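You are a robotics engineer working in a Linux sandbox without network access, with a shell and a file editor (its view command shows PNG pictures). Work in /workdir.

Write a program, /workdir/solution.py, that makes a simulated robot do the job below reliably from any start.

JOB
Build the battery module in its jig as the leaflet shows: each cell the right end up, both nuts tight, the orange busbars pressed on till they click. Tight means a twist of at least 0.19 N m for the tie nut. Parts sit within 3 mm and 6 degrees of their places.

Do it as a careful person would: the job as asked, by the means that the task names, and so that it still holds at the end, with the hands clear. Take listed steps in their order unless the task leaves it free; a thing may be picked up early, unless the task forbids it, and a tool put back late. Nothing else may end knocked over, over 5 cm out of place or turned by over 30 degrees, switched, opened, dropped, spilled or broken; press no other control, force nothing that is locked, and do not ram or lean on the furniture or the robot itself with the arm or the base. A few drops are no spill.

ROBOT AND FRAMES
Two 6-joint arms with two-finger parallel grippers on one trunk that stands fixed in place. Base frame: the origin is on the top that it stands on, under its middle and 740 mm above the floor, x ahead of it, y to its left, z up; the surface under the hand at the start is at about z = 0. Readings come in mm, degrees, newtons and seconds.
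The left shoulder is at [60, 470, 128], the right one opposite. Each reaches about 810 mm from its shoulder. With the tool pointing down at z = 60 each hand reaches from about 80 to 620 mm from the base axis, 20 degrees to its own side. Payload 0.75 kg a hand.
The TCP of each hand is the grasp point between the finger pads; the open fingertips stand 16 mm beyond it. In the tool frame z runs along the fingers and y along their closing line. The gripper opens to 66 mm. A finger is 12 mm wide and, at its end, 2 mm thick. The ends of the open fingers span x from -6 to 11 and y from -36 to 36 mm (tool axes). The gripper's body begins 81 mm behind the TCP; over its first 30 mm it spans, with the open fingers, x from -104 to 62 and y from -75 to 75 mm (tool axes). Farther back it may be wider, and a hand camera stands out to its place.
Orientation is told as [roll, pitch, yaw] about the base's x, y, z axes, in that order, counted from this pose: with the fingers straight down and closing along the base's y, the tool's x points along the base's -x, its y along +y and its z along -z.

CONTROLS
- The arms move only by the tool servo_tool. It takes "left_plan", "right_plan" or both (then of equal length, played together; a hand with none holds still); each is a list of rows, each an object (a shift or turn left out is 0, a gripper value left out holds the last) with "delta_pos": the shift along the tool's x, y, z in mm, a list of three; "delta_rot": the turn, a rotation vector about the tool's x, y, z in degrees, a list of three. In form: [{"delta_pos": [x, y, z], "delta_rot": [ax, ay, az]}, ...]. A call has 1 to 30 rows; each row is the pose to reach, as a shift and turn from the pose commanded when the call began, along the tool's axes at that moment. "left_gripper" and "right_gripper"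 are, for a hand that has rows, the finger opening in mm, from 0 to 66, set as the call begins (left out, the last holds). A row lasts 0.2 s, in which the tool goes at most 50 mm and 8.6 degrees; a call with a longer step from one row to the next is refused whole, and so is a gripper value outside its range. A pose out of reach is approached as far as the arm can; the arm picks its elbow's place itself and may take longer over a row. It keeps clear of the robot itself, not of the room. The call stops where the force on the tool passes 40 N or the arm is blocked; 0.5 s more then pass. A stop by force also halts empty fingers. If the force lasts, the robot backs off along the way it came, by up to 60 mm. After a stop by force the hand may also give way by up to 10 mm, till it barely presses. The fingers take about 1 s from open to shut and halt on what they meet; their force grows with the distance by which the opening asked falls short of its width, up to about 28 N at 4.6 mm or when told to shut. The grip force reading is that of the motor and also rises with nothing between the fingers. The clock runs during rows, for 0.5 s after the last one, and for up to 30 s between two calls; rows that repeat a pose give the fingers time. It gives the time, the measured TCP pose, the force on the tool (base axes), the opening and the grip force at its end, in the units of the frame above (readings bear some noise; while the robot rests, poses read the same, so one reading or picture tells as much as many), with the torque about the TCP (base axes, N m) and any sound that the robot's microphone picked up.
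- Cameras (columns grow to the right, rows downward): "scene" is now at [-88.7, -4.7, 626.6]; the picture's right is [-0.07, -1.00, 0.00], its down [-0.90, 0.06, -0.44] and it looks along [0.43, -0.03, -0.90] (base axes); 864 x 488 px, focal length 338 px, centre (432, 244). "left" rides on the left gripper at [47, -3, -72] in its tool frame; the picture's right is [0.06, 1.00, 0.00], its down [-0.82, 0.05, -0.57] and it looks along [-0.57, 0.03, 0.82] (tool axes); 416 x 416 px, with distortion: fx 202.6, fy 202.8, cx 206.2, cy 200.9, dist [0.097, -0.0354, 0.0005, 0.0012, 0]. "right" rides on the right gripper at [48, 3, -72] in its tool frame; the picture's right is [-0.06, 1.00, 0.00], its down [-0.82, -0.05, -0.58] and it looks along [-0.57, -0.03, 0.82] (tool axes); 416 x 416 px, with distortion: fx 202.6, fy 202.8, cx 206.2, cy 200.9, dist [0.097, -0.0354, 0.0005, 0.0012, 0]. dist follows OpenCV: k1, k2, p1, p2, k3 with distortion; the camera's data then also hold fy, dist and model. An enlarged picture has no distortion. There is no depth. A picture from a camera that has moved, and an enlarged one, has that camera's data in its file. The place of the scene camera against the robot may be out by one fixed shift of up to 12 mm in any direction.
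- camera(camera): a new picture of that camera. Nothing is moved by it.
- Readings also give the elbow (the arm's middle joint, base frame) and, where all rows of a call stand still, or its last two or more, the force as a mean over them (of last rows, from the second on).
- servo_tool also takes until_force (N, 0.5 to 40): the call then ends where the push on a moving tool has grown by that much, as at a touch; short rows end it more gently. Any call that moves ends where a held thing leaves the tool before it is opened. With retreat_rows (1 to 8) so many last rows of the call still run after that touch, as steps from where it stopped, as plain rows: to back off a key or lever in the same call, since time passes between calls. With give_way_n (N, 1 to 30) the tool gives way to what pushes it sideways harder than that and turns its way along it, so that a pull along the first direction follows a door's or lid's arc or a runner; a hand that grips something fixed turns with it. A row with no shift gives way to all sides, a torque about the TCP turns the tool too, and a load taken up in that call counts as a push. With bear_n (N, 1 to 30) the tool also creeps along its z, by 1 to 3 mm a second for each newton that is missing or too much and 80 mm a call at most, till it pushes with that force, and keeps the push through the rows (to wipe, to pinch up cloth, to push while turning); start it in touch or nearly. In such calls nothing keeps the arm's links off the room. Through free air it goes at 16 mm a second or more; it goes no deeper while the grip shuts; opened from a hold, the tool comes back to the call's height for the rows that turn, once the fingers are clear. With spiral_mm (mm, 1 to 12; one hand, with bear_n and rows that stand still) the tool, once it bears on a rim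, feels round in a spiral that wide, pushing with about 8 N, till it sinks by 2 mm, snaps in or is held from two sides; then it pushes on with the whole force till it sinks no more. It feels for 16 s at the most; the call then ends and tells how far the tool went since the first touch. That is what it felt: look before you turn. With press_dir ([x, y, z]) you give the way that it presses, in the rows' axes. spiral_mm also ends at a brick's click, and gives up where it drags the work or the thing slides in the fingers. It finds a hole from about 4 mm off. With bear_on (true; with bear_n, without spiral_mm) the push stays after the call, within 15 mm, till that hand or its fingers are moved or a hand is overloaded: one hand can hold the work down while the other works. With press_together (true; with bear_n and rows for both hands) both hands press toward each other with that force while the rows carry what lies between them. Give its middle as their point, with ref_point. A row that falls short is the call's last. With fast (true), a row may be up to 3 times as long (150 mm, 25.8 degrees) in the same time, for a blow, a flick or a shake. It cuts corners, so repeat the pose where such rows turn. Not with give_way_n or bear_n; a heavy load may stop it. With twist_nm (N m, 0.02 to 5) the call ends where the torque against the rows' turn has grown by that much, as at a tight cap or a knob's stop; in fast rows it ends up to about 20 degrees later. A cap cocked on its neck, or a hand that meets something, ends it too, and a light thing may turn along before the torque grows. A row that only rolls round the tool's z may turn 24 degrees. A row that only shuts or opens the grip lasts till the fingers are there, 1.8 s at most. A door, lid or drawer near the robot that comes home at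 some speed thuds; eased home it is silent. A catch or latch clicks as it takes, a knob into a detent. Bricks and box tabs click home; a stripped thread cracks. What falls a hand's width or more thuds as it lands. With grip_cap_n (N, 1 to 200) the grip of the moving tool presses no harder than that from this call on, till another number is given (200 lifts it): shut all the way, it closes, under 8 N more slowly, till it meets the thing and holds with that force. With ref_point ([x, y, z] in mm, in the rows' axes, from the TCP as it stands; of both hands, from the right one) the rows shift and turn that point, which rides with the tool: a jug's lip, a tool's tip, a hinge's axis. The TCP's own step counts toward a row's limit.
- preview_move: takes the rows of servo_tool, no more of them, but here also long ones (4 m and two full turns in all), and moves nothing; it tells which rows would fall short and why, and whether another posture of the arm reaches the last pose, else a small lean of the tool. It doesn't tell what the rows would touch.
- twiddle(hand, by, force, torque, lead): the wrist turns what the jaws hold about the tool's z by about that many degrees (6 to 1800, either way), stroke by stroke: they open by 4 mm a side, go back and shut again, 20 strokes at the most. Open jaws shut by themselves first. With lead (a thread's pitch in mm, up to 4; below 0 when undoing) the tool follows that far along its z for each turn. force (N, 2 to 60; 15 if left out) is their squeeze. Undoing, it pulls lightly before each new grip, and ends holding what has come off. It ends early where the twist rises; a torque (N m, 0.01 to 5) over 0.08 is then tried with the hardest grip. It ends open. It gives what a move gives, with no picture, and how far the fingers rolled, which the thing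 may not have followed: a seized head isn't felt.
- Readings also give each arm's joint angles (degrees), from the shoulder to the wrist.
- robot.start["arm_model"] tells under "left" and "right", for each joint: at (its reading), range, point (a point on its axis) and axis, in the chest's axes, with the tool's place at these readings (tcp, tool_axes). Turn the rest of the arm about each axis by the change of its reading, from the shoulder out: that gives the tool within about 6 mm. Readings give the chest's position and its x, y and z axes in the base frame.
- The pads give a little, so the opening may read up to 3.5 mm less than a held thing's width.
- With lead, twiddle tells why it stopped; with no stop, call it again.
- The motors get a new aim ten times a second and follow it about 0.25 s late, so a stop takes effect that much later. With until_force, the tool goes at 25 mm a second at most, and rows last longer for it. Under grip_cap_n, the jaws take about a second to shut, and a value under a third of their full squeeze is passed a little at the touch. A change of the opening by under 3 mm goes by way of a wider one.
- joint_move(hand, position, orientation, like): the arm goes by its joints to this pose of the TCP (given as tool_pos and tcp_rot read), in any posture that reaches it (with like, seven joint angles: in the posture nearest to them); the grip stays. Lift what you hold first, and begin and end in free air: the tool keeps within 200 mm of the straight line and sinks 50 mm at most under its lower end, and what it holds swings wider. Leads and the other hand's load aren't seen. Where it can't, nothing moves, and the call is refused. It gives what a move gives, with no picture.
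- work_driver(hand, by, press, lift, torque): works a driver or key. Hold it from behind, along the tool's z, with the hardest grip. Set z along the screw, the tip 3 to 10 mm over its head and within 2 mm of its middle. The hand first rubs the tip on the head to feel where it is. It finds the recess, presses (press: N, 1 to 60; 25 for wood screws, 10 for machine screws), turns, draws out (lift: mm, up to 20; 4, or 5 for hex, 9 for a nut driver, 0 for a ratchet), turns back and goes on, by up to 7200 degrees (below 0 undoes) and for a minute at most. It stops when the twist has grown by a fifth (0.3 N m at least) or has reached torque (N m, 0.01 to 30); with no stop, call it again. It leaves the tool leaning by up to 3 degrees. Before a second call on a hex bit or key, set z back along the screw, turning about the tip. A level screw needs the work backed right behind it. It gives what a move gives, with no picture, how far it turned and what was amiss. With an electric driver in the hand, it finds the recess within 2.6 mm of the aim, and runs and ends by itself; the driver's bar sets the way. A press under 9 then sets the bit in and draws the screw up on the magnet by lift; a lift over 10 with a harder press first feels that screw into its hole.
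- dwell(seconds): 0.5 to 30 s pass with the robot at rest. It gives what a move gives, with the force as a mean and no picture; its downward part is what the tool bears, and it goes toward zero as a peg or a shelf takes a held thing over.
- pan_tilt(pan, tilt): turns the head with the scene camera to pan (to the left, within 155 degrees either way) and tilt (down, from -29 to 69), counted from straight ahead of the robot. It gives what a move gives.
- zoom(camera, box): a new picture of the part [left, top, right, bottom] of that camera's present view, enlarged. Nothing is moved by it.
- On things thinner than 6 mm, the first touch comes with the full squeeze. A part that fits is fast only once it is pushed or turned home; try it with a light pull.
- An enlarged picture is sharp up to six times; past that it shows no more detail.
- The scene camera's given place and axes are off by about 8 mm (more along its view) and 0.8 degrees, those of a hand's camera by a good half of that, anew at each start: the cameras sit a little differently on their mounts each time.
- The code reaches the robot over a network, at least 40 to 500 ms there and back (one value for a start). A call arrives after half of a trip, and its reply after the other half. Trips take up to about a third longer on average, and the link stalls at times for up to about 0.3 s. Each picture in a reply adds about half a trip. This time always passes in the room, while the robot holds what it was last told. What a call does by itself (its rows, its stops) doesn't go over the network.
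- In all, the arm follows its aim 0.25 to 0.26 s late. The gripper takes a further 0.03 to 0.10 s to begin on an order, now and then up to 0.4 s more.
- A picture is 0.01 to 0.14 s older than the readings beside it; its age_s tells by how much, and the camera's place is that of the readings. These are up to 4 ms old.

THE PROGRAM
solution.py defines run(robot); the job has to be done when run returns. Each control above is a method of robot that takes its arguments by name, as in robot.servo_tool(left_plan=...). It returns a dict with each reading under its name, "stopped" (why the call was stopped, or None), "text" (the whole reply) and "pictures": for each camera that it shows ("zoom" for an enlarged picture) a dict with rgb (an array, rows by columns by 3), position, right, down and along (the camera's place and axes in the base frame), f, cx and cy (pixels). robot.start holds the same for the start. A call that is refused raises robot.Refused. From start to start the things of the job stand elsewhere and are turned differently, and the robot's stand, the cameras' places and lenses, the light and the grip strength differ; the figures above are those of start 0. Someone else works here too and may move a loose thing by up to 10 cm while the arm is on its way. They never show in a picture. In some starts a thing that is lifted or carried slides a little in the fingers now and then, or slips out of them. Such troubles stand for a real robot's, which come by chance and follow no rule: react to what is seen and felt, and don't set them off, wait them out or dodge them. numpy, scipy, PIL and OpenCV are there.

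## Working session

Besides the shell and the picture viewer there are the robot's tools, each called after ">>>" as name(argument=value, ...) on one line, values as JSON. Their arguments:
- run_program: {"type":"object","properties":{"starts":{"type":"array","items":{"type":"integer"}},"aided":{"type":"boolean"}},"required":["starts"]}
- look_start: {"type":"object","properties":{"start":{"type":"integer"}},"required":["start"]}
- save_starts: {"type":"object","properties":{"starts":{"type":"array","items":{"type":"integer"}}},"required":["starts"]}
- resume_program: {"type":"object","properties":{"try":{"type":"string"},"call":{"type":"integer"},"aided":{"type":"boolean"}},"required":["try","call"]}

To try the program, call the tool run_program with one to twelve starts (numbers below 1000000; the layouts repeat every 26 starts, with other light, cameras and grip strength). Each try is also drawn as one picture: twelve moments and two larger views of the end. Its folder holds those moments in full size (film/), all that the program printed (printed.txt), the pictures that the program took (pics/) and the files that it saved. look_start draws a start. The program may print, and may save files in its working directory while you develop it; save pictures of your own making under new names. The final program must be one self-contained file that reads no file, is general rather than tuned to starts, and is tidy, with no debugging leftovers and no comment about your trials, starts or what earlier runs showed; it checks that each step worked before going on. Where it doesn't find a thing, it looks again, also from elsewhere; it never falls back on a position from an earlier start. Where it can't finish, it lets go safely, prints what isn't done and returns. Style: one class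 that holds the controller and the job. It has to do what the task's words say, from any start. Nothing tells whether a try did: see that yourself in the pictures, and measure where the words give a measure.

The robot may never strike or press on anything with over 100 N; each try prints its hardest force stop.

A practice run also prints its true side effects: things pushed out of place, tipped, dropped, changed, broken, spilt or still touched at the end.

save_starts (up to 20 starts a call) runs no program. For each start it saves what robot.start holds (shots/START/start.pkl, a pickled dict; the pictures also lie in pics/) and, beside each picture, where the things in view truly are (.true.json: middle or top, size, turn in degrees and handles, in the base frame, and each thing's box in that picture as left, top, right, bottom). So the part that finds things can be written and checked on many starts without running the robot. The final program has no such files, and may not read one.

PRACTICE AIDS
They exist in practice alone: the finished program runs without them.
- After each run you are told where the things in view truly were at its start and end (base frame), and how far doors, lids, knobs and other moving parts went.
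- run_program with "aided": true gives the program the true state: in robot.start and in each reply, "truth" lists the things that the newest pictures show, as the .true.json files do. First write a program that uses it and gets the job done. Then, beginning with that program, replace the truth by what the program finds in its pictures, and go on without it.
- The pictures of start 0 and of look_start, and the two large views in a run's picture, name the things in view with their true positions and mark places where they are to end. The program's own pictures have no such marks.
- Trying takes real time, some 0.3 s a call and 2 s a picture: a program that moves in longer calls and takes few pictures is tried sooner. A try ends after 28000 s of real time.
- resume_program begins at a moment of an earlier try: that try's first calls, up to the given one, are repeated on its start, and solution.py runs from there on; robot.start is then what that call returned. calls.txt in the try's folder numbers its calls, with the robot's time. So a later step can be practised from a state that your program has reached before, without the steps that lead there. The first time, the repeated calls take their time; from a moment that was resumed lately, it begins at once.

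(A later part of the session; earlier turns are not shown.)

```bash
cd /workdir; cat src/a_geom.py src/d_kin.py; cat devtail.py x2.py x4.py
```

```text
"""Builds the battery module in its jig, in the leaflet's order.

Every part has a model of its edges.  One Kalman filter holds the poses of the parts and the errors
of the arms and cameras, and each picture corrects it by matching those edges.  The arms are steered
joint by joint, with a lead that takes up their friction.  Lengths are in mm, angles in degrees.
"""
from collections import Counter
from types import SimpleNamespace as Record

import cv2
import numpy as np
from scipy.spatial import ConvexHull
from scipy.spatial.transform import Rotation

X, Y, Z = np.eye(3)
DOWN = np.diag([-1.0, 1.0, -1.0])  # the tool's axes at roll = pitch = yaw = 0
RAD = np.pi / 180


# ---------------------------------------------------------------- poses (4 x 4 matrices)

def norm(v):
    return float(np.linalg.norm(v))


def skew(v):
    return np.array([[0, -v[2], v[1]], [v[2], 0, -v[0]], [-v[1], v[0], 0.0]])


def rot(vector):
    angle = norm(vector)
    K = skew(vector) / max(angle, 1e-12)
    return np.eye(3) + np.sin(angle * RAD) * K + (1 - np.cos(angle * RAD)) * K @ K


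def pose(at=(0, 0, 0), axes=None, yaw=0.0):
    T = np.eye(4)
    T[:3, :3] = rot(yaw * Z) if axes is None else axes
    T[:3, 3] = at
    return T


def inv(T):
    return pose(-T[:3, :3].T @ T[:3, 3], T[:3, :3].T)


def apply(T, points):
    return np.asarray(points, float) @ T[:3, :3].T + T[:3, 3]


def nudge(T, step):
    """T shifted by step[:3] and turned about its own origin by step[3:], in the outer axes."""
    return pose(T[:3, 3] + step[:3], rot(step[3:]) @ T[:3, :3])


def gap(A, B):
    """The step that nudges B onto A."""
    turn = Rotation.from_matrix(A[:3, :3] @ B[:3, :3].T).as_rotvec(degrees=True)
    return np.r_[A[:3, 3] - B[:3, 3], turn]


def lever(arm):
    """Turns a step about one point into the same step about a point that lies `arm` further."""
    L = np.eye(6)
    L[:3, 3:] = -skew(arm) * RAD
    return L


def turned(R):
    """Turns a step into other axes."""
    return np.kron(np.eye(2), R)


def raised(T, height):
    return pose(T[:3, 3] + height * Z, T[:3, :3])


def heading(v):
    return float(np.degrees(np.arctan2(v[1], v[0])))


def wrap(angle):
    return (angle + 180.0) % 360.0 - 180.0


def lean(T):
    """The angle between the z axis of T and the upright."""
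    return float(np.degrees(np.arccos(np.clip(T[2, 2], -1, 1))))


# ---------------------------------------------------------------- the arms

JOINTS = [0, 1, 3, 4, 5, 6]  # the entries of a joint reading that move
# How far each joint trails its aim, to begin with, by the terms of lag_terms; and how unsure that is.
LAG = np.array([[0, 0, 0.16, 0], [0.09, 0.18, 0.21, 0.1], [0, 0.1, 0.15, 0.05], [0, 0, 0.17, 0], [0, 0, 0.2, 0], [0, 0, 0.2, 0]])
LAG_DOUBT = np.array([[0.05, 0, 0.05, 0], [0.3, 0.05, 0.1, 0.03], [0.3, 0.1, 0.1, 0.03], [0.05, 0.3, 0.05, 0], [0.1, 0.5, 0.05, 0], [0.05, 0, 0.05, 0]])
LEAN_BACK = 14.0  # of the left upper arm, which has a wall behind it
LEAST_BEND = 22.0  # of the elbow
PAD = np.array([2.5, 0.0, 10.0])  # where the fingers hold, in the tool's frame
WOBBLE = np.array([0.7, 0.7, 0.7, 0.25, 0.25, 0.25])  # the part of the tool's error that changes with the posture
WOBBLE_RANGE = 250.0  # over so long a move it changes
CLEAR_HEIGHT = 125.0  # above everything that stands on the table
AWKWARD = 14.0  # a strain from which on a small part is first brought nearer
TRIES = 6
LEAST_SHARE = 0.5  # of a body's edges that a picture has to show


def make_chain(description, chest, lean_back):
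    def column(key):
        return np.array(description[key], float)[JOINTS]
    low, high = column('range').T + [[3.0], [-3.0]]
    low[1:3] = -lean_back, LEAST_BEND
    axes = Rotation.from_matrix(np.array(description['tool_axes']).T).as_matrix()
    return Record(rest=column('at'), low=low, high=high, points=column('point') + chest,
                  axes=column('axis') / np.linalg.norm(column('axis'), axis=1, keepdims=True),
                  tool=pose(np.add(description['tcp'], chest), axes))


def forward(chain, q):
    """The tool's pose at these joint angles, and its step for a degree of each joint."""
    T, points, axes = np.eye(4), [], []
    for point, axis, angle in zip(chain.points, chain.axes, q - chain.rest):
        points.append(apply(T, point))
        axes.append(T[:3, :3] @ axis)
        R = rot(axis * angle)
        T = T @ pose(point - R @ point, R)
    T = T @ chain.tool
    return T, np.c_[np.cross(axes, T[:3, 3] - points) * RAD, axes].T


def lag_terms(chain, q, ways, mass):
    """What a joint's lag is made of: a constant, the weight it bears, and friction, which grows with that weight."""
    T, rates = forward(chain, q)
    weight = sum(share * (lever(-back * T[:3, 2]) @ rates)[2] for share, back in ((0.3, 200), (1.0, 110), (mass, 0)))
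    weight = weight / (100 * RAD) - 1.2 * np.sin((q[1] + 11.3) * RAD) * (np.arange(6) == 1)
    return np.c_[np.ones(6), weight, ways, ways * abs(weight)]


def inverse(chain, goal, q):
    """Joint angles near q that bring the tool as near to the goal as the joints' ranges let it come."""
    for _ in range(25):
        T, rates = forward(chain, q)
        miss, free = gap(goal, T), np.ones(6, bool)
        for _ in range(2):
            step = np.linalg.solve((rates * free).T @ (rates * free) + 1e-3 * np.eye(6), (rates * free).T @ miss)
            free &= ~((q <= chain.low) & (step < 0) | (q >= chain.high) & (step > 0))
        q = np.clip(q + step / max(1.0, abs(step).max() / 15), chain.low, chain.high)
        if abs(step).max() < 2e-3:
            break
    return q


def posture(chain, goal):
    """Joint angles for a goal, with the elbow up and the wrist not flipped."""
    q = np.array([0.0, 15.0, 80.0, 0.0, 85.0, 0.0])
    now, wanted = (heading(apply(T, -200 * Z) - chain.points[0]) for T in (forward(chain, q)[0], goal))
    q[0] = wrap(wanted - now) * chain.axes[0, 2]
    T, rates = forward(chain, q)
    q[5] = wrap(heading(goal[:3, 1]) - heading(T[:3, 1])) * rates[5, 5]
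    return inverse(chain, goal, np.clip(q, chain.low, chain.high))


def straight(chain, q, goal, pace):
    """Joint angles along a straight move, `pace` mm apart at most."""
    start = forward(chain, q)[0]
    step, path = gap(goal, start), [q]
    count = int(max(norm(step[:3]) / pace, norm(step[3:]) / 4)) + 1
    for share in np.arange(1, count + 1) / count:
        path.append(inverse(chain, nudge(start, share * step), path[-1]))
    return path[1:]


def swing(chain, start, end, underside):
    """Joint angles along a free move on which the points `underside` sink no lower than at its ends."""
    def lowest(T):
        return apply(T, underside)[:, 2].min()
    A, B = forward(chain, start)[0], forward(chain, end)[0]
    count = int(max(norm(A[:3, 3] - B[:3, 3]) / 30, abs(end - start).max() / 6)) + 1
    path = []
    for share in np.arange(1, count + 1) / count:
        q = start + share * (end - start)
        T = forward(chain, q)[0]
        path.append(inverse(chain, raised(T, (1 - share) * lowest(A) + share * lowest(B) - lowest(T)), q))
    return path


def within_steps(chain, aims):
    """The tool's poses for a list of joint aims, with more put in where a row would be too long."""
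    poses = [forward(chain, aims[0])[0]]
    for before, after in zip(aims, aims[1:]):
        step = gap(forward(chain, after)[0], poses[-1])
        count = int(max(norm(step[:3]) / 46, norm(step[3:]) / 8)) + 1
        poses += [forward(chain, before + (after - before) * k / count)[0] for k in range(1, count + 1)]
    return poses[1:]


def read_pose(reply, name):
    axes = Rotation.from_euler('xyz', reply[name + '_tcp_rot'], degrees=True).as_matrix() @ DOWN
    return pose(reply[name + '_tool_pos'], axes)


def row(shift=(0, 0, 0), turn=(0, 0, 0)):
    return {'delta_pos': [float(v) for v in shift], 'delta_rot': [float(v) for v in turn]}


def hand_pose(at, yaw, tilt=0.0):
    """The tool at a point with its camera toward yaw; a tilt leans the wrist toward that side."""
    return pose(at, rot((yaw + 180) * Z) @ DOWN @ rot(-tilt * Y))


def grip_pose(kind, side, tilt=0.0, shift=0.0):
    """The tool in the frame of a part that it holds.  A nut has to be on the tool's own axis."""
    return pose(yaw=side) @ hand_pose((shift, 0, KINDS[kind].pad), 0, tilt) @ pose(-PAD * (kind != 'nut', 1, 1))


def is_small(part):
    return np.ptp(part.shape.corners[:, 0]) < 60


HAND = np.array([(x, y, -81.0) for x in (-104, -80, -55, -30, 0, 30, 62) for y in (-75, -50, -25, 0, 25, 50, 75)]
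                + [(x, y, -60.0) for x in (35, 62) for y in (-15, 15)]
                + [(x, y, -38.0) for x in (-27, 33) for y in (-60, 60)]
                + [(x, y, z) for x in (-45, 45) for y in (-45, 45) for z in (-130.0, -180.0, -230.0)])


# ================= development wrapper (not part of the final program)
import pickle, os, time
np.set_printoptions(precision=2, suppress=True, linewidth=170)
class Tally:
    def __init__(s, robot): s.r = robot; s.n = 0; s.start = robot.start; s.Refused = robot.Refused; s.texts = open('replies.txt', 'w')
    def __getattr__(s, name):
        f = getattr(s.r, name)
        def g(**k):
            s.n += 1; r = f(**k)
            if name not in ('zoom', 'camera'):
                extra = [l for l in r['text'].split('\n') if not l.startswith(('left_', 'right_', 'chest', 'head pan', 't:', 'left joints allow', 'right joints allow'))]
                if extra or r['stopped']: s.texts.write(f"{s.n} {name} {r['stopped']} {extra}\n"); s.texts.flush()
            return r
        return g
class Dev(Assembler):
    def __init__(s, robot):
        s.moves = []; s.views = []; s.log = open('log.txt', 'w'); s.cur = None; s.t0 = time.time(); os.makedirs('v', exist_ok=True)
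        super().__init__(Tally(robot))
    def say(s, *a): print(f'[{s.robot.n}]', *a, file=s.log, flush=True)
    def note(s, *a): s.say('**', *a)
    def note_find(s, kind, grade, T, gs): s.say('found', kind, round(grade, 2), T[:3, 3], round(heading(T[:3, 0])))
    def picture(s, camera, points=None):
        s.flush(); view = super().picture(camera, points)
        s.cur = dict(n=s.robot.n, im=None, view=view, marks=[], cam=camera.kind, matches=[], q={a.name: a.q.copy() for a in s.arms},
                     load={a.name: a.load.kind if a.load else None for a in s.arms}, opening={a.name: a.opening for a in s.arms}, camT=s.where(camera))
        return view
    def flush(s):
        c, s.cur = s.cur, None
        if c is None: return
        v = c.pop('view'); sc = 1.5 if c['cam'] != 'scene' else 1
        raw = np.clip(v.rgb[:, :, ::-1], 0, 255).astype(np.uint8)
        im = cv2.resize(raw, None, fx=sc, fy=sc, interpolation=cv2.INTER_CUBIC)
        for uv, col in c.pop('marks'):
            for u in uv:
                if np.all(np.abs(u) < 5000): cv2.circle(im, tuple(int(round(a)) for a in ((u + 0.5) * sc - 0.5) * 16), 12, col, -1, cv2.LINE_AA, 4)
        cv2.imwrite(f"v/{c['n']:04d}.jpg", im, [1, 85])
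        c.update(f=v.f, centre=v.centre, told=v.told, im=cv2.imencode('.jpg', raw, [1, 96])[1]); s.views.append(c)
    def note_match(s, view, body, samples, expected, fit, found):
        T = nudge(expected, fit.step); R = s.where(view.camera)[:3, :3]
        s.say(f'   {view.camera.kind[0]} sees {body.kind}{body.slot.start // 6} {"ok" if found else "NO"} n={len(samples[0])} share={fit.share:.2f} surp={fit.surprise:.1f} step={turned(R) @ fit.step}')
        if s.cur and s.cur['view'] is view:
            s.cur['marks'].append((project(view, apply(T, samples[0])), (0, 255, 255) if found else (255, 0, 255)))
            s.cur['matches'].append(dict(kind=body.kind, id=body.slot.start // 6, found=found, T=T, expected=expected, info=fit.information, pull=fit.pull, share=fit.share, samples=samples, parent=body.parent.kind if body.parent else None))
    def note_move(s, arm, start, goal, way, free):
        s.moves.append(dict(n=s.robot.n, arm=arm.name, start=start.copy(), goal=goal.copy(), q=arm.q.copy(), aim=arm.aim.copy(), way=way, free=free, load=arm.load.kind if arm.load else None,
                            force=np.r_[s.reply[arm.name + '_force'], s.reply[arm.name + '_moment']], lag=arm.lag.copy()))
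        e = gap(forward(arm.chain, arm.q)[0], forward(arm.chain, goal)[0])
        s.say(f'{arm.name[0]} move {"" if free else "(contact) "}to {s.where(arm.tool)[:3, 3].round(1)} err={e} F={s.reply[arm.name + "_force"]} g={arm.opening} {s.reply["stopped"] or ""}')
    def state(s): return {k: v for k, v in vars(s).items() if k not in ('robot', 'log', 'moves', 'views', 'cur', 't0', 'reply')}
    def checkpoint(s, name):
        s.say('CHECKPOINT', name, f't={s.reply["t"]} real={time.time() - s.t0:.0f}')
        lenses = [(c, c.lens) for c in [s.head] + [a.camera for a in s.arms]]
        for c, l in lenses: c.lens = Record(size=l.size, f=l.f, centre=l.centre)
        pickle.dump((s.robot.n, s.state(), {k: v for k, v in s.reply.items() if k != 'pictures'}), open(f'cp_{name}.pkl', 'wb'))
    def finish(s):
        s.flush(); pickle.dump(dict(moves=s.moves, views=s.views, chains={a.name: a.chain for a in s.arms}), open('dev.pkl', 'wb'))
        print(f'calls {s.robot.n} t={s.reply["t"]} real={time.time() - s.t0:.0f} cpu={time.process_time():.0f}')
def resumed(robot, path):
    s = Dev.__new__(Dev); n, state, s.reply = pickle.load(open(path, 'rb')); vars(s).update(state)
    s.moves = []; s.views = []; s.log = open('log.txt', 'w'); s.cur = None; s.t0 = time.time(); os.makedirs('v', exist_ok=True)
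    s.robot = Tally(robot); s.robot.n = n
    for a in s.arms: a.fingers.shape = finger_model(a.opening)
    for b in s.bodies:
        if b.kind in MODELS: b.shape = MODELS[b.kind]
    return s
def run(robot):
    s = Dev(robot)
    try:
        s.build()
    finally:
        s.finish()
def run(robot):
    s = Dev(robot)
    try:
        s.set_up(); place = s.todo[0]; part = s.loose('lower')[0]; arm = s.arms[1]
        near = norm(s.off_the_foot(part)); s.note('off', s.off_the_foot(part))
        for tilt, shift in ([(12, -20), (12, 0)] if near > 15 else [(12, -20), (6, 18), (0, 30), (0, -20), (12, -35)]):
            s.note('GRIP', tilt, shift)
            ch = s.choose(part, [(0.0, arm, grip_pose('lower', side, tilt, shift)) for side in (0, 180)]); s.tried = []
            s.take(part, ch); s.note('turn', lean(part.grip @ part.T))
            s.travel(arm, s.over(arm, s.seat(place), 45)); s.check_load(arm); s.note('turn', lean(part.grip @ part.T))
            s.put_aside(arm)
    finally:
        s.finish()
```

```bash
cd /workdir; cat src/b_vision.py src/b2_fit.py
```

```text
# ---------------------------------------------------------------- edge models
# A row of a model: point, direction, own side, the face's normal, the other face's normal (only for
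# an edge that counts as an outline), tint, the least cosine at which the face can be seen, and whether
# the edge is sure to show.

LIGHT, DARK, RED, WARM, GREEN = range(5)  # what an edge's own side has more of


def edge_rows(points, along, inward, face, other, tint, least=0.12):
    n = len(points)
    vectors = [np.broadcast_to(v, (n, 3)) for v in (points, along, inward, face, other)]
    return np.hstack(vectors + [np.tile([tint, least, 1.0], (n, 1))])


def faint(rows):
    return np.c_[rows[:, :17], np.zeros(len(rows))]


def line(a, b, inward, face, tint, other=(0, 0, 0), step=3.0):
    a, b = np.array(a, float), np.array(b, float)
    n = max(2, round(norm(b - a) / step))
    return edge_rows(a + np.outer((np.arange(n) + 0.5) / n, b - a), (b - a) / norm(b - a), inward, face, other, tint)


def ring(centre, r, tint, n=20, face=Z, rim=False, least=0.12, own=-1):
    """The edge of a disc, or with no face that of a flank; as a rim, it counts only where it is an outline."""
    a = np.arange(n) * 2 * np.pi / n
    out = np.c_[np.cos(a), np.sin(a), 0 * a]
    face = out if face is None else face
    return edge_rows(np.array(centre) + r * out, np.cross(Z, out), own * out, face, out * rim, tint, least)


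def top(x, y, z, tint, sides='xXyY', step=3.0):
    """The edges of a rectangle that faces up; x and X name its low and high side in x."""
    ends = {'x': ((x[0], y[0]), (x[0], y[1]), X), 'X': ((x[1], y[0]), (x[1], y[1]), -X),
            'y': ((x[0], y[0]), (x[1], y[0]), Y), 'Y': ((x[0], y[1]), (x[1], y[1]), -Y)}
    return np.vstack([line((*a, z), (*b, z), inward, Z, tint, step=step) for a, b, inward in map(ends.get, sides)])


def outline(x, y, z, tint, skip='', step=3.0):
    """The outline of a box, without the edges of the faces named in skip."""
    span, axes, names, rows = (x, y, z), np.eye(3), ('xX', 'yY', 'zZ'), []
    for k, i, j in ((0, 1, 2), (1, 2, 0), (2, 0, 1)):
        for a, b in ((0, 0), (0, 1), (1, 0), (1, 1)):
            if names[i][a] not in skip and names[j][b] not in skip:
                ends = [axes[i] * span[i][a] + axes[j] * span[j][b] + axes[k] * end for end in span[k]]
                one, two = axes[i] * (2 * a - 1), axes[j] * (2 * b - 1)
                rows.append(line(*ends, -(one + two), one, tint, two, step))
    return np.vstack(rows)


def box(x, y, z):
    return np.array([(a, b, c) for a in x for b in y for c in z], float)


def cylinder(x, r, z):
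    return np.array([(x + r * np.cos(a), r * np.sin(a), c) for a in np.arange(12) * np.pi / 6 for c in z])


def model(edges, solids, flanks=(), marks=(), bevel=0.15):
    """Edges, convex solids (as corners), flanks of upright cylinders as (x, radius, heights, tint),
    and marks that tell its ends apart, as (points, whether they are red)."""
    return Record(rows=np.vstack(edges), flanks=flanks, marks=marks, bevel=bevel, corners=np.vstack(solids),
                  planes=[np.unique(ConvexHull(s).equations.round(5), axis=0) for s in solids])


def hidden(shape, eye, points, grow):
    """Which points lie behind the shape's solids (grown by so many mm), seen from the eye."""
    result = np.zeros(len(points), bool)
    for planes in shape.planes:
        rate = (points - eye) @ planes[:, :3].T
        t = (grow - planes[:, :3] @ eye - planes[:, 3]) / np.where(abs(rate) < 1e-9, 1e-9, rate)
        result |= np.where(rate < 0, t, 0.0).max(1) < np.where(rate >= 0, t, 1.0).min(1)
    return result


def depth_in(shape, points):
    """How deep each point lies in the shape's solids; below zero outside them."""
    return np.max([-(points @ planes[:, :3].T + planes[:, 3]).max(1) for planes in shape.planes], axis=0)


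def facing(shape, eye):
    """Point, direction, own side, tint and sureness of the edge samples that the shape shows to the eye."""
    rows = shape.rows
    sight = eye - rows[:, :3]
    sight /= np.linalg.norm(sight, axis=1, keepdims=True)
    one, two = (sight * rows[:, 9:12]).sum(1), (sight * rows[:, 12:15]).sum(1)
    is_outline = (one * two < 0) & (np.minimum(abs(one), abs(two)) > 0.03)
    found = [rows[np.where(rows[:, 12:15].any(1), is_outline, one > rows[:, 16])]]
    for x, r, heights, tint in shape.flanks:
        away = eye[:2] - (x, 0)
        for side in (-1, 1) if norm(away) > 1.8 * r else ():
            out = rot((heading(away) + side * np.arccos(r / norm(away)) / RAD) * Z)[:, 0]
            found.append(faint(edge_rows(x * X + r * out + np.outer(heights, Z), Z, -out, out, 0.0, tint)))
    rows = np.vstack(found)
    rows = rows[(rows[:, 16] > 0.5) | ~hidden(shape, eye, rows[:, :3], -0.6)]
    return rows[:, :3], rows[:, 3:6], rows[:, 6:9], rows[:, 15].astype(int), rows[:, 17] > 0


# ---------------------------------------------------------------- pictures

def tints(rgb):
    """How light, dark, red, warm and green the colours are."""
    r, g, b = rgb[..., 0], rgb[..., 1], rgb[..., 2]
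    total = r + g + b + 30.0
    light = np.log(total)
    return np.stack([light, -light, 2.5 * (r - g) / total, 2.5 * (r - b) / total, 2.0 * (2 * g - r - b) / total], -1)


def camera_pose(picture):
    axes = np.array([picture[k] for k in ('right', 'down', 'along')], float).T
    return pose(picture['position'], Rotation.from_matrix(axes).as_matrix())


def make_view(picture):
    """A picture without distortion, made ready for matching."""
    rgb = cv2.GaussianBlur(picture['rgb'].astype(np.float32), (0, 0), 0.6)
    return Record(rgb=rgb, tints=tints(rgb), size=np.array(rgb.shape[1::-1]), f=picture['f'],
                  centre=np.array([picture['cx'], picture['cy']]) - 0.5, told=camera_pose(picture))


def project(view, points):
    """Pixels of points that are given in the camera's axes."""
    return points[..., :2] / np.maximum(points[..., 2:], 1.0) * view.f + view.centre


def in_picture(view, points, margin=3):
    pixels = project(view, points)
    return (points[..., 2] > 10) & (pixels > margin).all(-1) & (pixels < view.size - 1 - margin).all(-1)


def looks_red(view, points):
    u = np.clip(np.rint(project(view, points)).astype(int), 0, view.size - 1)
    return np.median(view.tints[u[:, 1], u[:, 0], RED]) > 0.35


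def frame_around(view, points, most):
    """A box of the view's own shape around points in the camera's axes, enlarging by `most` at the most."""
    pixels = np.clip(project(view, points), 0, view.size)
    low, high = pixels.min(0), pixels.max(0)
    size = view.size * np.clip(((high - low) / view.size).max(), 1 / most, 1.0)
    corner = np.clip((low + high - size) / 2, 0, view.size - size)
    return [int(v) for v in np.r_[corner, corner + size]]


def edge_normals(view, points, along, inward):
    """Unit normals of edges in the picture, pointing to their own side."""
    pixels = project(view, points)
    step = project(view, points + 0.1 * along) - pixels
    normals = step[:, ::-1] * (1, -1) / (np.linalg.norm(step, axis=1, keepdims=True) + 1e-12)
    return normals * np.sign(((project(view, points + 0.1 * inward) - pixels) * normals).sum(1))[:, None]


def contrast(view, pixels, normals, tint, width):
    """For each set of pixels, how clearly the picture has the expected edges there."""
    def tint_at(spots):
        u = np.clip(np.rint(spots).astype(int), 0, view.size - 1)
        return view.tints[u[..., 1], u[..., 0], tint]
    return np.clip(tint_at(pixels + width * normals) - tint_at(pixels - width * normals), -0.1, 0.3).mean(-1)


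def find_edges(view, pixels, normals, tint, reach):
    """Offsets of the three clearest fitting edges along each normal (nan where there is none)."""
    def colours(spots):
        u = spots.astype(np.float32)
        return cv2.remap(view.rgb, u[..., 0], u[..., 1], cv2.INTER_LINEAR, borderMode=cv2.BORDER_REPLICATE)
    steps = np.arange(-reach - 3.0, reach + 3.1, 0.5)
    spots = pixels[:, None] + normals[:, None] * steps[None, :, None]
    side = normals[:, None, ::-1] * (0.8, -0.8)
    rgb = (colours(spots) + colours(spots + side) + colours(spots - side)) / 3
    own = np.take_along_axis(tints(rgb), tint[:, None, None], 2)[..., 0]
    rise = own[:, 6:] - own[:, :-6]
    peak = np.zeros_like(rise, bool)
    peak[:, 1:-1] = (rise[:, 1:-1] >= rise[:, :-2]) & (rise[:, 1:-1] > rise[:, 2:])
    score = np.where(peak & (rise > 0.08), rise, 0.0)
    best = np.argsort(-score, axis=1)[:, :3]
    strength = np.take_along_axis(score, best, 1)
    # The exact place is where the colour itself changes fastest.
    rows = np.arange(len(pixels))[:, None]
    swing = rgb[rows, best + 6] - rgb[rows, best]
    near = np.clip(best[..., None] + np.arange(-1, 8), 1, len(steps) - 2)
    slope = ((rgb[rows[..., None], near + 1] - rgb[rows[..., None], near - 1]) * swing[:, :, None]).sum(3)
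    weight = np.maximum(slope - 0.5 * slope.max(2, keepdims=True), 0.0) + 1e-9
    return np.where(strength > 0.3 * strength[:, :1], (weight * steps[near]).sum(2) / weight.sum(2), np.nan)


def search_table(view, camera, shape, level, area, yaws, grid=2.0):
    """Places where a shape may stand at a level within an area, best first, as (score, pose)."""
    rows = shape.rows[(abs(shape.rows[:, 5]) < 0.1) & (shape.rows[:, 11] + shape.rows[:, 14] > 0.5) & (shape.rows[:, 17] > 0)]
    rows = rows[np.linspace(0, len(rows) - 1, min(len(rows), 110)).astype(int)]
    pad = int(np.linalg.norm(rows[:, :2], axis=1).max() / grid) + 2
    xs, ys = (np.arange(low - pad * grid, high + pad * grid, grid) for low, high in area)
    nx, ny = len(xs) - 2 * pad, len(ys) - 2 * pad
    layers, slopes = {}, {}

    def slope(height, tint, sector):
        if (height, tint) not in layers:
            points = apply(inv(camera), np.stack(np.meshgrid(xs, ys, [level + height], indexing='ij'), -1)[:, :, 0])
            u = project(view, points).astype(np.float32)
            smooth = cv2.GaussianBlur(view.tints[..., tint], (0, 0), max(0.3, 0.4 * grid * view.f / camera[2, 3]))
            flat = cv2.remap(smooth, u[..., 0], u[..., 1], cv2.INTER_LINEAR, borderMode=cv2.BORDER_REPLICATE)
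            layers[height, tint] = np.float32(np.gradient(flat)) * 2 * in_picture(view, points)
        if (height, tint, sector) not in slopes:
            gx, gy = layers[height, tint]
            c, s = np.float32(np.cos(sector * np.pi / 8)), np.float32(np.sin(sector * np.pi / 8))
            slopes[height, tint, sector] = np.clip(c * gx + s * gy - 0.5 * abs(s * gx - c * gy), -0.05, 0.25)
        return slopes[height, tint, sector]

    best, best_yaw = np.full((nx, ny), -1.0, np.float32), np.zeros((nx, ny))
    for yaw in yaws:
        R, score = rot(yaw * Z), np.zeros((nx, ny), np.float32)
        for row in rows:
            i, j = np.rint((R @ row[:3])[:2] / grid).astype(int) + pad
            score += slope(round(row[2]), int(row[15]), round(heading(R @ row[6:9]) / 22.5) % 16)[i:i + nx, j:j + ny]
        best_yaw[score > best] = yaw
        best = np.maximum(best, score)
    peaks = np.argwhere(best == cv2.dilate(best, np.ones((9, 9), np.uint8)))
    peaks = peaks[np.argsort(-best[tuple(peaks.T)])[:24]]
    return [(best[i, j] / len(rows) / 0.25, pose((xs[i + pad], ys[j + pad], level), yaw=best_yaw[i, j]))
            for i, j in peaks]


def pixel_rates(view, points, origin):
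    """How the pixels of a body's points move with a step of the body about its origin."""
    x, y, z = points.T
    by_point = view.f / z[:, None, None] * np.stack([np.c_[z / z, 0 * z, -x / z], np.c_[0 * z, z / z, -y / z]], 1)
    return np.concatenate([by_point, np.cross((points - origin)[:, None], by_point) * RAD], 2)


def rough_step(view, samples, start, cov):
    """The likely step from start that lays the edges best onto the picture, by a narrowing random search."""
    points, along, inward, tint, _ = (part[::len(part) // 120 + 1] for part in samples)
    points, R = apply(start, points), start[:3, :3]
    normals, pixels = edge_normals(view, points, along @ R.T, inward @ R.T), project(view, points)
    root = np.linalg.cholesky(cov)
    rates = pixel_rates(view, points, start[:3, 3]) @ root
    across = np.einsum('ni,nij->nj', normals, rates)
    power, axes = np.linalg.eigh(across.T @ across / len(points))
    spread, rates = np.sqrt(np.maximum(power, 1e-9)), rates @ axes
    if spread.max() < 1.0:
        return np.zeros(6)
    random = np.random.default_rng(0)
    draws = 1.4 * random.normal(size=(4000 if spread.max() > 5 else 800, 6)) * np.minimum(spread / 3, 1)
    draws[0] = 0
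    for width in (4.0, 3.0, 2.5, 2.0, 1.5)[0 if spread.max() > 5 else 2:]:
        moved = pixels + (draws @ rates.reshape(-1, 6).T).reshape(len(draws), -1, 2)
        best = draws[np.argsort(0.001 * (draws ** 2).sum(1) - contrast(view, moved, normals, tint, width))[:30]]
        jitter = random.normal(size=(900, 6)) * np.minimum(0.5 * width / spread, 0.5)
        draws = np.vstack([best, np.repeat(best, 30, axis=0) + jitter])
    return root @ axes @ best[0]


def fit_pose(view, samples, start, cov, bevel):
    """Fits a body's pose in the camera's axes, given its expected pose and that pose's covariance.

    Gives the step from start, what the picture alone says about that step (information and pull), and
    the share of the sure edge samples that found their edge.  As the light on its bevels makes a body look
    a little fatter or thinner, a common offset of its edges is fitted too.
    """
    points, along, inward, tint, sure = samples
    step, stiffness = rough_step(view, samples, start, cov), np.linalg.inv(cov)
    tolerance = max(1.0, 0.35 * view.f / np.median(apply(start, points)[:, 2]))
    swell = 0.0
    for reach in tolerance * np.array([4.0, 3.0, 2.0, 2.0]):
        T = nudge(start, step)
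        seen, R = apply(T, points), T[:3, :3]
        normals = edge_normals(view, seen, along @ R.T, inward @ R.T)
        rates = np.einsum('ni,nij->nj', normals, pixel_rates(view, seen, T[:3, 3]))
        by_swell = view.f / seen[:, 2]
        offsets = np.nan_to_num(find_edges(view, project(view, seen), normals, tint, reach), nan=99.0)
        offsets += (rates @ step)[:, None]
        for _ in range(4):
            misses = offsets - (rates @ step + by_swell * swell)[:, None]
            nearest = np.arange(len(misses)), abs(misses).argmin(1)
            miss, offset = misses[nearest], offsets[nearest]
            weight = np.maximum(1 - (miss / reach) ** 2, 0) ** 2 * min(1.0, 80 / len(miss)) / (0.5 * tolerance) ** 2
            to_swell = weight * by_swell / (weight @ by_swell ** 2 + 1 / bevel ** 2)
            weighted = weight[:, None] * (rates - np.outer(by_swell, to_swell @ rates))
            information, pull = weighted.T @ rates, weighted.T @ offset
            step = np.linalg.solve(information + stiffness, pull)
            swell = to_swell @ (offset - rates @ step)
    hit, lengthwise = abs(miss) < tolerance, abs(along[:, 0]) > 0.7
    shares = [hit[group].mean() + 0.2 for group in (sure & lengthwise, sure & ~lengthwise) if group.sum() > 5]
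    return Record(step=step, information=information, pull=pull, share=min([hit[sure].mean()] + shares),
                  surprise=np.sqrt(step @ stiffness @ step))
```

```bash
cd /workdir; cat lg.sh; cat crop.py mont.py st.py; ./lg.sh 038_start8 40 130 | cut -c1-190 | head -120
```

```text
#!/bin/sh
# lg.sh run [from] [to] : compact log
f=$(ls -d /workdir/runs/$1* | head -1)/log.txt
awk -v a=${2:-0} -v b=${3:-99999} '{n=substr($1,2)+0; if(n>=a&&n<=b)print}' $f | cut -c1-175
# crop.py run cols size n:kind ... : enlarged raw crops around a matched part, with the fitted model
import pickle,sys,glob,cv2,numpy as np
from solution import *
run=glob.glob(f'runs/{sys.argv[1]}*')[0]; d=pickle.load(open(run+'/dev.pkl','rb')); V={v['n']:v for v in d['views']}
cols=int(sys.argv[2]); half=int(sys.argv[3]); ims=[]; S=480
for a in sys.argv[4:]:
    n,kind=a.split(':'); v=V[int(n)]; im=cv2.imdecode(v['im'],1); view=Record(f=v['f'],centre=v['centre'])
    ms=[m for m in v['matches'] if m['kind']==kind.rstrip('-')]; c=project(view,apply(ms[0]['T'],[0,0,8.]))
    k=S/(2*half); M=np.array([[k,0,S/2-k*c[0]],[0,k,S/2-k*c[1]]]); o=cv2.warpAffine(im,M,(S,S),flags=cv2.INTER_CUBIC)
    o=np.clip(255*(o/255.)**0.75,0,255).astype(np.uint8)
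    for m in v['matches'] if not kind.endswith('-') else []:
        P=m['samples'][0]
        if m['kind']=='lower': P=np.vstack([P]+[ring((x,0,z),3,0,12)[:,:3] for x in STUDS for z in (79,93)])
        for u in project(view,apply(m['T'],P))@M[:,:2].T+M[:,2]:
            if abs(u).max()<3000: cv2.circle(o,tuple(int(t) for t in u*16),16,(0,255,255) if m['found'] else (255,0,255),-1,cv2.LINE_AA,4)
    cv2.putText(o,a,(3,14),0,.5,(0,255,255),1); ims.append(o)
while len(ims)%cols: ims.append(ims[0]*0)
cv2.imwrite('pics/m.png',np.vstack([np.hstack(ims[i:i+cols]) for i in range(0,len(ims),cols)]))
import sys,cv2,numpy as np,glob
# usage: mont.py cols scale files...
cols=int(sys.argv[1]); sc=float(sys.argv[2]); fs=sys.argv[3:]
ims=[]
for f in fs:
    im=cv2.imread(f); im=cv2.resize(im,None,fx=sc,fy=sc,interpolation=cv2.INTER_AREA if sc<1 else cv2.INTER_CUBIC)
    cv2.putText(im,f.split('/')[-1][:-4],(3,13),0,0.45,(0,255,255),1); ims.append(im)
h=max(i.shape[0] for i in ims); w=max(i.shape[1] for i in ims)
rows=(len(ims)+cols-1)//cols
m=np.zeros((rows*h,cols*w,3),np.uint8)
for k,i in enumerate(ims): m[k//cols*h:k//cols*h+i.shape[0],k%cols*w:k%cols*w+i.shape[1]]=i
cv2.imwrite('/workdir/pics/m.png',m)
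# st.py run : per step, number of descents and the verified pose
import sys,glob,re
for f in sorted(glob.glob(f'runs/{sys.argv[1]}*/log.txt')):
    out=[]; tries=0; kind=''; first=None; notes=''
    for l in open(f):
        if '** choice' in l: kind=l.split()[3]; first=None
        m=re.search(r'\*\* (lowered|pressed) (\S+)',l)
        if m:
            first=first or m.group(2); tries+=m.group(2)==first
        if 'MISHAP' in l: notes+='!'
        if 'verified' in l: v=l.split()[-2:]
        if 'CHECKPOINT' in l:
            out.append(f"{kind[:2]}{tries}{notes}" + (f"({v[0]},{v[1]})" if kind in('plate','lower','upper') or float(v[0])>2.5 or (float(v[1])>2.5 and kind!='nut') else '')); tries=0; notes=''
    print(f.split('/')[1],' '.join(out), kind+str(tries)+notes if notes else '')
[40]    r sees lower14 ok n=280 share=0.93 surp=5.2 step=[ 0.39  6.77 -0.69 -0.    0.24 -0.74]
[41] r move to [ 155.4 -299.4   45.9] err=[-0.88 -0.7  -0.4  -0.08  0.06  0.1 ] F=[1.3, -0.5, 4.3] g=65.9 
[42]    r sees lower14 ok n=276 share=0.84 surp=0.7 step=[-0.05  0.34  0.02 -0.1  -0.07 -0.15]
[43] r move to [ 155.2 -299.9   45.2] err=[-0.85 -1.16 -1.23 -0.24  0.21  0.38] F=[-1.3, -4.8, -0.7] g=65.9 
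[44] r move to [ 155.6 -298.    46.7] err=[-0.44  0.75  0.27  0.03  0.14 -0.18] F=[0.1, -1.8, -2.9] g=65.9 
[45] r move (contact) to [ 156.8 -298.5   21.6] err=[ 0.81  0.09  0.29 -0.01  0.06 -0.46] F=[1.0, 0.4, 5.1] g=65.9 
[46] ** gripped 61.2 33.0 [ 0.77 -0.05 -0.04 -0.01  0.06 -0.27]
[47] r move (contact) to [ 154.4 -289.6   23.4] err=[-0.04 -0.54 -0.96 -0.06 -0.06 -0.1 ] F=[-1.2, -7.1, -2.9] g=61.2 
[48] r move (contact) to [ 150.5 -275.6   63.3] err=[-0.41 -1.28 -2.97 -0.69  0.23 -0.02] F=[1.4, 0.8, -10.1] g=61.2 
[49]    r sees lower14 ok n=266 share=0.76 surp=0.4 step=[ 0.3  -0.24  0.15  0.12 -0.06 -0.04]
[49] ** in hand [ 24.8   -0.07  16.34  18.55   0.13 178.82] 61.2
[51] r move to [266.4  35.4  71.9] err=[-0.74 -1.67 -3.62 -0.51  0.25  0.27] F=[0.3, 1.5, 2.9] g=61.2 
[52]    r sees lower14 ok n=265 share=0.72 surp=0.7 step=[-0.02 -0.12 -0.01 -0.02 -0.15  0.03]
[52]    r sees busbar30 ok n=26 share=0.85 surp=1.9 step=[ 1.35 -0.5   1.45  0.35 -0.18 -0.32]
[52] ** in hand [ 24.9   -0.07  16.33  18.58  -0.   178.76] 61.2
[53] r move to [269.1  37.4  71.5] err=[ 1.33  0.63 -4.25 -0.02 -0.2  -0.3 ] F=[4.6, 9.8, -3.8] g=61.2 
[54] r move (contact) to [267.8  35.5  44.7] err=[-0.06 -1.28 -0.1  -0.06 -0.06 -0.02] F=[0.0, 2.0, 1.6] g=61.2 
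[55]    r sees lower14 ok n=265 share=0.68 surp=0.6 step=[ 0.01 -0.09  0.03 -0.02 -0.12 -0.02]
[55] ** in hand [ 24.97  -0.08  16.29  18.62  -0.16 178.77] 61.2
[56] r move to [267.5  35.   43.4] err=[-0.35 -1.83 -1.24 -0.38 -0.   -0.02] F=[-5.0, -11.2, -2.0] g=61.2 
[57] r move to [267.5  36.8  44.8] err=[-0.35 -0.03  0.06 -0.09  0.12  0.1 ] F=[-4.6, -9.3, -2.4] g=61.2 
[58] r move (contact) to [267.5  36.5  36.6] err=[-0.26 -0.41  3.88  0.03 -0.19  0.19] F=[-1.4, -1.5, 6.4] g=61.2 
[59]    r sees lower14 ok n=266 share=0.73 surp=2.0 step=[-0.04  0.12 -0.45  1.37 -0.07 -0.06]
[59]    r sees jig12 NO n=58 share=0.50 surp=1.7 step=[-0.77 -0.23  0.05 -0.35 -0.08  0.16]
[59] ** in hand [ 24.92  -0.06  16.76  16.54  -0.29 179.02] 61.2
[59] ** lowered 2 [ 0.24 -0.16  5.41  0.26  1.37  0.14]
[60] r move (contact) to [267.4  36.1  40.4] err=[-0.16 -0.34 -4.4  -0.5   0.07  0.15] F=[0.4, 0.9, -7.8] g=61.2 
[61] r move (contact) to [267.5  36.3  43.9] err=[-0.31 -0.91 -0.72 -0.22 -0.15 -0.01] F=[-4.7, -11.2, -2.3] g=61.2 
[62]    r sees lower14 ok n=264 share=0.71 surp=0.8 step=[ 0.03 -0.   -0.1   0.42 -0.11 -0.  ]
[62] ** in hand [ 24.93  -0.08  16.87  15.91  -0.44 179.07] 61.2
[63] r move to [267.9  37.8  44.5] err=[ 0.05  0.47 -0.11  0.05  0.15  0.06] F=[-6.1, -12.6, -2.5] g=61.2 
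[64] r move (contact) to [267.4  37.4  35.6] err=[-0.48 -0.01  2.91  0.06 -0.07  0.08] F=[1.2, 2.9, 10.5] g=61.2 
[65]    r sees lower14 ok n=264 share=0.72 surp=3.2 step=[-0.05  0.27 -0.67  2.12 -0.16 -0.15]
[65]    r sees jig12 ok n=58 share=0.55 surp=1.5 step=[-0.71 -0.26 -0.37 -0.29 -0.01  0.31]
[65] ** in hand [ 24.77  -0.05  17.6   12.65  -0.7  179.43] 61.2
[65] ** lowered 2 [-0.51  0.24  4.57  0.22  2.41 -0.33]
[66] r move (contact) to [268.   37.4  40.6] err=[-0.05  0.05 -2.64 -0.4   0.08  0.15] F=[0.0, 0.6, -7.8] g=61.2 
[67] r move (contact) to [269.7  36.4  44.7] err=[ 1.89 -0.31  0.21  0.02 -0.16 -0.14] F=[-5.3, -12.4, -2.8] g=61.2 
[68]    r sees lower14 ok n=267 share=0.72 surp=0.3 step=[-0.    0.02 -0.03  0.08 -0.04 -0.04]
[68] ** in hand [ 24.76  -0.05  17.63  12.53  -0.76 179.47] 61.2
[69] r move to [268.7  37.   45.1] err=[ 0.87  0.28  0.6   0.09 -0.19  0.04] F=[-1.4, -3.5, -1.6] g=61.2 
[70] r move to [267.9  35.3  42.7] err=[ 0.06 -1.42 -1.8  -0.22 -0.02  0.06] F=[1.6, 3.2, -2.1] g=61.2 
[71] r move to [267.8  36.6  45.6] err=[-0.04 -0.12  1.1  -0.03  0.09  0.08] F=[-4.4, -9.5, -4.1] g=61.2 
[72] r move (contact) to [267.9  37.1  37. ] err=[ 0.12  0.3   4.42  0.28 -0.19  0.09] F=[-0.6, -1.7, 6.3] g=61.2 
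[73]    r sees lower14 ok n=267 share=0.72 surp=1.3 step=[-0.03  0.09 -0.27  0.87 -0.07 -0.08]
[73]    r sees jig12 ok n=59 share=0.64 surp=0.6 step=[-0.33 -0.01  0.2   0.02  0.04  0.05]
[73] ** in hand [ 24.7   -0.03  17.92  11.21  -0.87 179.61] 61.2
[73] ** lowered 2 [-0.53  0.51  5.85  0.31  1.1  -0.01]
[74] r move (contact) to [268.5  36.9  41. ] err=[ 0.25 -0.15 -3.94 -0.3   0.08 -0.15] F=[1.2, 2.2, -7.0] g=61.2 
[75] r move (contact) to [269.2  37.7  42.9] err=[ 1.35 -1.26 -1.55 -0.2  -0.18 -0.08] F=[-5.6, -13.2, -2.6] g=61.2 
[76]    r sees lower14 ok n=269 share=0.71 surp=1.3 step=[-0.01  0.01 -0.21  0.82 -0.03 -0.06]
[76]    r sees jig12 NO n=29 share=0.41 surp=0.4 step=[ 0.23 -0.01 -0.14 -0.04 -0.04 -0.05]
[76] ** in hand [  24.69   -0.02   18.14   -9.96    0.92 -179.71] 61.2
[77] r move to [268.6  38.8  43.8] err=[ 0.77 -0.39 -0.64  0.1  -0.23 -0.08] F=[-4.4, -13.6, -2.6] g=61.2 
[78] r move to [267.4  38.9  43.5] err=[-0.43 -0.29 -0.94 -0.03  0.06 -0.16] F=[-5.8, -12.9, -1.9] g=61.2 
[79] r move (contact) to [268.3  38.9  36.2] err=[ 0.52 -0.36  3.78  0.09 -0.15  0.27] F=[-0.8, 0.5, 9.4] g=61.2 
[80]    r sees lower14 ok n=271 share=0.73 surp=3.5 step=[-0.08  0.36 -0.89  2.42  0.04 -0.18]
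[80]    r sees jig12 ok n=57 share=0.65 surp=0.4 step=[ 0.19  0.03  0.08  0.09 -0.02  0.09]
[80] ** in hand [  24.42    0.03   19.07   -6.24    0.94 -179.74] 61.2
[80] ** lowered 2 [-0.05  0.42  4.78  0.14  2.38  0.05]
[81] r move (contact) to [268.3  38.3  41.6] err=[ 0.07 -0.56 -1.58 -0.21  0.09  0.04] F=[2.6, 6.2, -5.7] g=61.2 
[82] r move (contact) to [269.5  37.8  44. ] err=[ 0.63 -0.9  -0.35  0.18 -0.06  0.24] F=[-6.1, -14.2, -2.5] g=61.2 
[83]    r sees lower14 ok n=273 share=0.73 surp=0.3 step=[ 0.   -0.03  0.    0.08 -0.04 -0.05]
[83]    r sees jig12 ok n=27 share=0.52 surp=0.5 step=[-0.06 -0.06  0.04 -0.11  0.01 -0.14]
[83] ** in hand [  24.44    0.03   19.07   -6.12    0.99 -179.71] 61.2
[84] r move to [268.9  38.8  44.8] err=[ 0.01  0.04  0.47 -0.15 -0.14 -0.05] F=[-3.6, -9.1, -2.1] g=61.2 
[85] r move (contact) to [268.6  39.4  36.7] err=[-0.25  0.57  4.29  0.32  0.19  0.  ] F=[-1.7, 0.2, 5.8] g=61.2 
[86]    r sees lower14 ok n=273 share=0.72 surp=2.5 step=[-0.05  0.33 -0.68  1.7  -0.02 -0.16]
[86]    r sees jig12 ok n=59 share=0.66 surp=0.5 step=[ 0.04  0.02 -0.16  0.01  0.01  0.06]
[86] ** in hand [  24.16    0.06   19.76   -3.49    1.06 -179.67] 61.2
[86] ** lowered 2 [-1.03 -0.37  5.68 -0.13  1.99 -0.15]
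[87] r move (contact) to [268.7  39.2  40. ] err=[ 0.08 -0.16 -3.66 -0.11  0.1   0.04] F=[-1.0, 1.7, -6.9] g=61.2 
[88] r move (contact) to [267.3  38.7  44.3] err=[ 0.46 -0.31 -0.06  0.29  0.14  0.08] F=[-4.8, -15.4, -2.1] g=61.2 
[89]    r sees lower14 ok n=275 share=0.75 surp=0.6 step=[ 0.01  0.15 -0.2   0.25 -0.   -0.03]
[89]    r sees jig12 ok n=30 share=0.83 surp=0.4 step=[-0.28  0.01 -0.16 -0.    0.05  0.01]
[89] ** in hand [  24.04    0.06   19.95   -3.09    1.07 -179.66] 61.2
[90] r move (contact) to [267.8  39.1  35.8] err=[ 1.01  0.06  3.4   0.26 -0.14  0.11] F=[0.7, -1.0, 3.7] g=61.2 
[91]    r sees lower14 ok n=276 share=0.77 surp=2.7 step=[-0.04  0.32 -0.69  1.92  0.14 -0.08]
[91]    r sees jig12 NO n=74 share=0.27 surp=0.8 step=[ 0.17 -0.82  0.06  0.05  0.16  0.03]
[91] ** in hand [  23.75    0.08   20.65   -0.13    0.94 -179.63] 61.2
[91] ** lowered 2 [-0.48  1.07  4.62  0.06  2.14  0.05]
[92] r move (contact) to [268.   38.6  40.1] err=[ 0.18 -0.46 -3.35 -0.1  -0.    0.03] F=[1.7, 2.6, -8.3] g=61.2 
[92] ** MISHAP the lower holder it catches on its way in
[92] ** aside [ 131.85 -283.5     0.11] 0.6576570519328732 0
[94] r move to [ 152.7 -272.3   46.9] err=[-0.24  0.37  1.21  0.17 -0.07 -0.13] F=[1.0, 0.1, 2.8] g=61.2 
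[95]    r sees lower14 ok n=274 share=0.78 surp=1.2 step=[ 0.    0.   -0.04  0.18 -0.09 -0.03]
[96] r move (contact) to [ 154.5 -272.5   20.7] err=[ 1.35  0.46  3.97  0.22 -0.18 -0.24] F=[-1.4, -2.7, 20.6] g=61.2 
[98] r move (contact) to [ 155.1 -273.1   61.7] err=[ 0.58 -0.86 -1.85 -0.38  0.04 -0.12] F=[-0.6, 0.5, -6.9] g=65.6 
[99] r move to [ 329.9 -440.1  230.3] err=[-0.11 -0.1   0.24  0.12 -0.39 -0.1 ] F=[-2.4, -1.0, -3.4] g=65.6 
[108]    s sees leaflet13 ok n=42 share=1.00 surp=0.4 step=[-0.    0.04  0.04  0.07 -0.13  0.03]
[108]    s sees leaflet13 ok n=98 share=1.00 surp=0.4 step=[ 0.2   0.14 -0.32 -0.02 -0.22 -0.06]
[108]    s sees lower14 ok n=400 share=0.83 surp=3.6 step=[-2.29 -2.18  2.76 -0.1   0.02  0.13]
[108]    s sees lower14 ok n=400 share=0.84 surp=3.5 step=[-2.25 -2.17  2.73 -0.09  0.01  0.14]
[108]    s sees lower14 ok n=391 share=0.83 surp=4.2 step=[-2.17 -1.88  3.1   0.07 -0.13  0.17]
[108]    s sees lower14 ok n=250 share=0.81 surp=2.7 step=[-1.3  -2.28  1.54  0.15 -0.27  0.16]
[108]    s sees upper15 ok n=362 share=1.00 surp=2.2 step=[-0.28  0.34  1.42 -0.12  0.14 -0.  ]
[108]    s sees upper15 ok n=180 share=1.00 surp=1.9 step=[-0.08  0.41  1.18 -0.09  0.11  0.09]
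[108]    s sees upper15 ok n=362 share=1.00 surp=2.4 step=[-0.35  0.41  1.55 -0.12  0.2   0.  ]
[108]    s sees upper15 ok n=100 share=1.00 surp=1.8 step=[ 0.15  0.44  0.86 -0.03  0.17  0.14]
[108]    s sees plus16 ok n=65 share=1.00 surp=0.2 step=[-0.01  0.07  0.09  0.02 -0.01  0.  ]
[108]    s sees plus16 ok n=41 share=1.00 surp=0.6 step=[-0.22 -0.01  0.1  -0.03  0.2   0.  ]
[108]    s sees plus17 ok n=64 share=1.00 surp=0.4 step=[ 0.3   0.31 -0.01  0.17 -0.24 -0.  ]
[108]    s sees plus17 ok n=64 share=1.00 surp=0.4 step=[ 0.33  0.32 -0.03  0.17 -0.2  -0.  ]
[108]    s sees plus17 ok n=64 share=1.00 surp=0.4 step=[ 0.39  0.36 -0.03  0.19 -0.26 -0.  ]
[108]    s sees plus18 ok n=64 share=1.00 surp=1.0 step=[ 0.71  0.76 -0.13  0.51 -0.54 -0.  ]
[108]    s sees plus18 ok n=64 share=1.00 surp=0.7 step=[ 0.59  0.59 -0.06  0.37 -0.43 -0.  ]
[108]    s sees plus18 ok n=29 share=1.00 surp=0.2 step=[-0.18 -0.15  0.08 -0.09  0.08  0.  ]
[108]    s sees plus19 ok n=64 share=1.00 surp=0.4 step=[ 0.28  0.39 -0.03  0.26 -0.19 -0.  ]
[108]    s sees plus19 ok n=64 share=1.00 surp=0.6 step=[ 0.42  0.55 -0.05  0.36 -0.33 -0.  ]
[108]    s sees plus19 ok n=64 share=1.00 surp=0.5 step=[ 0.39  0.43 -0.03  0.27 -0.28 -0.  ]
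[108]    s sees plus20 ok n=65 share=1.00 surp=0.5 step=[ 0.4   0.41 -0.05  0.28 -0.31 -0.  ]
[108]    s sees plus20 ok n=65 share=1.00 surp=0.7 step=[ 0.18  0.47 -0.05  0.36 -0.15  0.  ]
[108]    s sees plus20 ok n=65 share=1.00 surp=0.5 step=[ 0.33  0.46 -0.07  0.33 -0.26 -0.  ]
[108]    s sees plus21 ok n=65 share=1.00 surp=0.4 step=[ 0.3   0.3   0.06  0.2  -0.18  0.  ]
[108]    s sees plus21 ok n=65 share=1.00 surp=0.3 step=[ 0.09  0.14  0.09  0.1  -0.01  0.  ]
[108]    s sees minus22 ok n=73 share=1.00 surp=0.8 step=[ 0.36  0.09 -0.04 -0.05 -0.2   0.  ]
[108]    s sees minus22 ok n=73 share=1.00 surp=1.1 step=[ 0.47  0.09 -0.11 -0.09 -0.24  0.  ]
[108]    s sees minus22 ok n=73 share=1.00 surp=0.4 step=[ 0.23  0.19  0.09  0.12 -0.16  0.  ]
[108]    s sees minus22 ok n=73 share=1.00 surp=0.6 step=[ 0.43  0.14 -0.09 -0.02 -0.17  0.  ]
[108]    s sees minus23 ok n=73 share=1.00 surp=0.5 step=[ 0.36  0.29 -0.    0.15 -0.19  0.  ]
```

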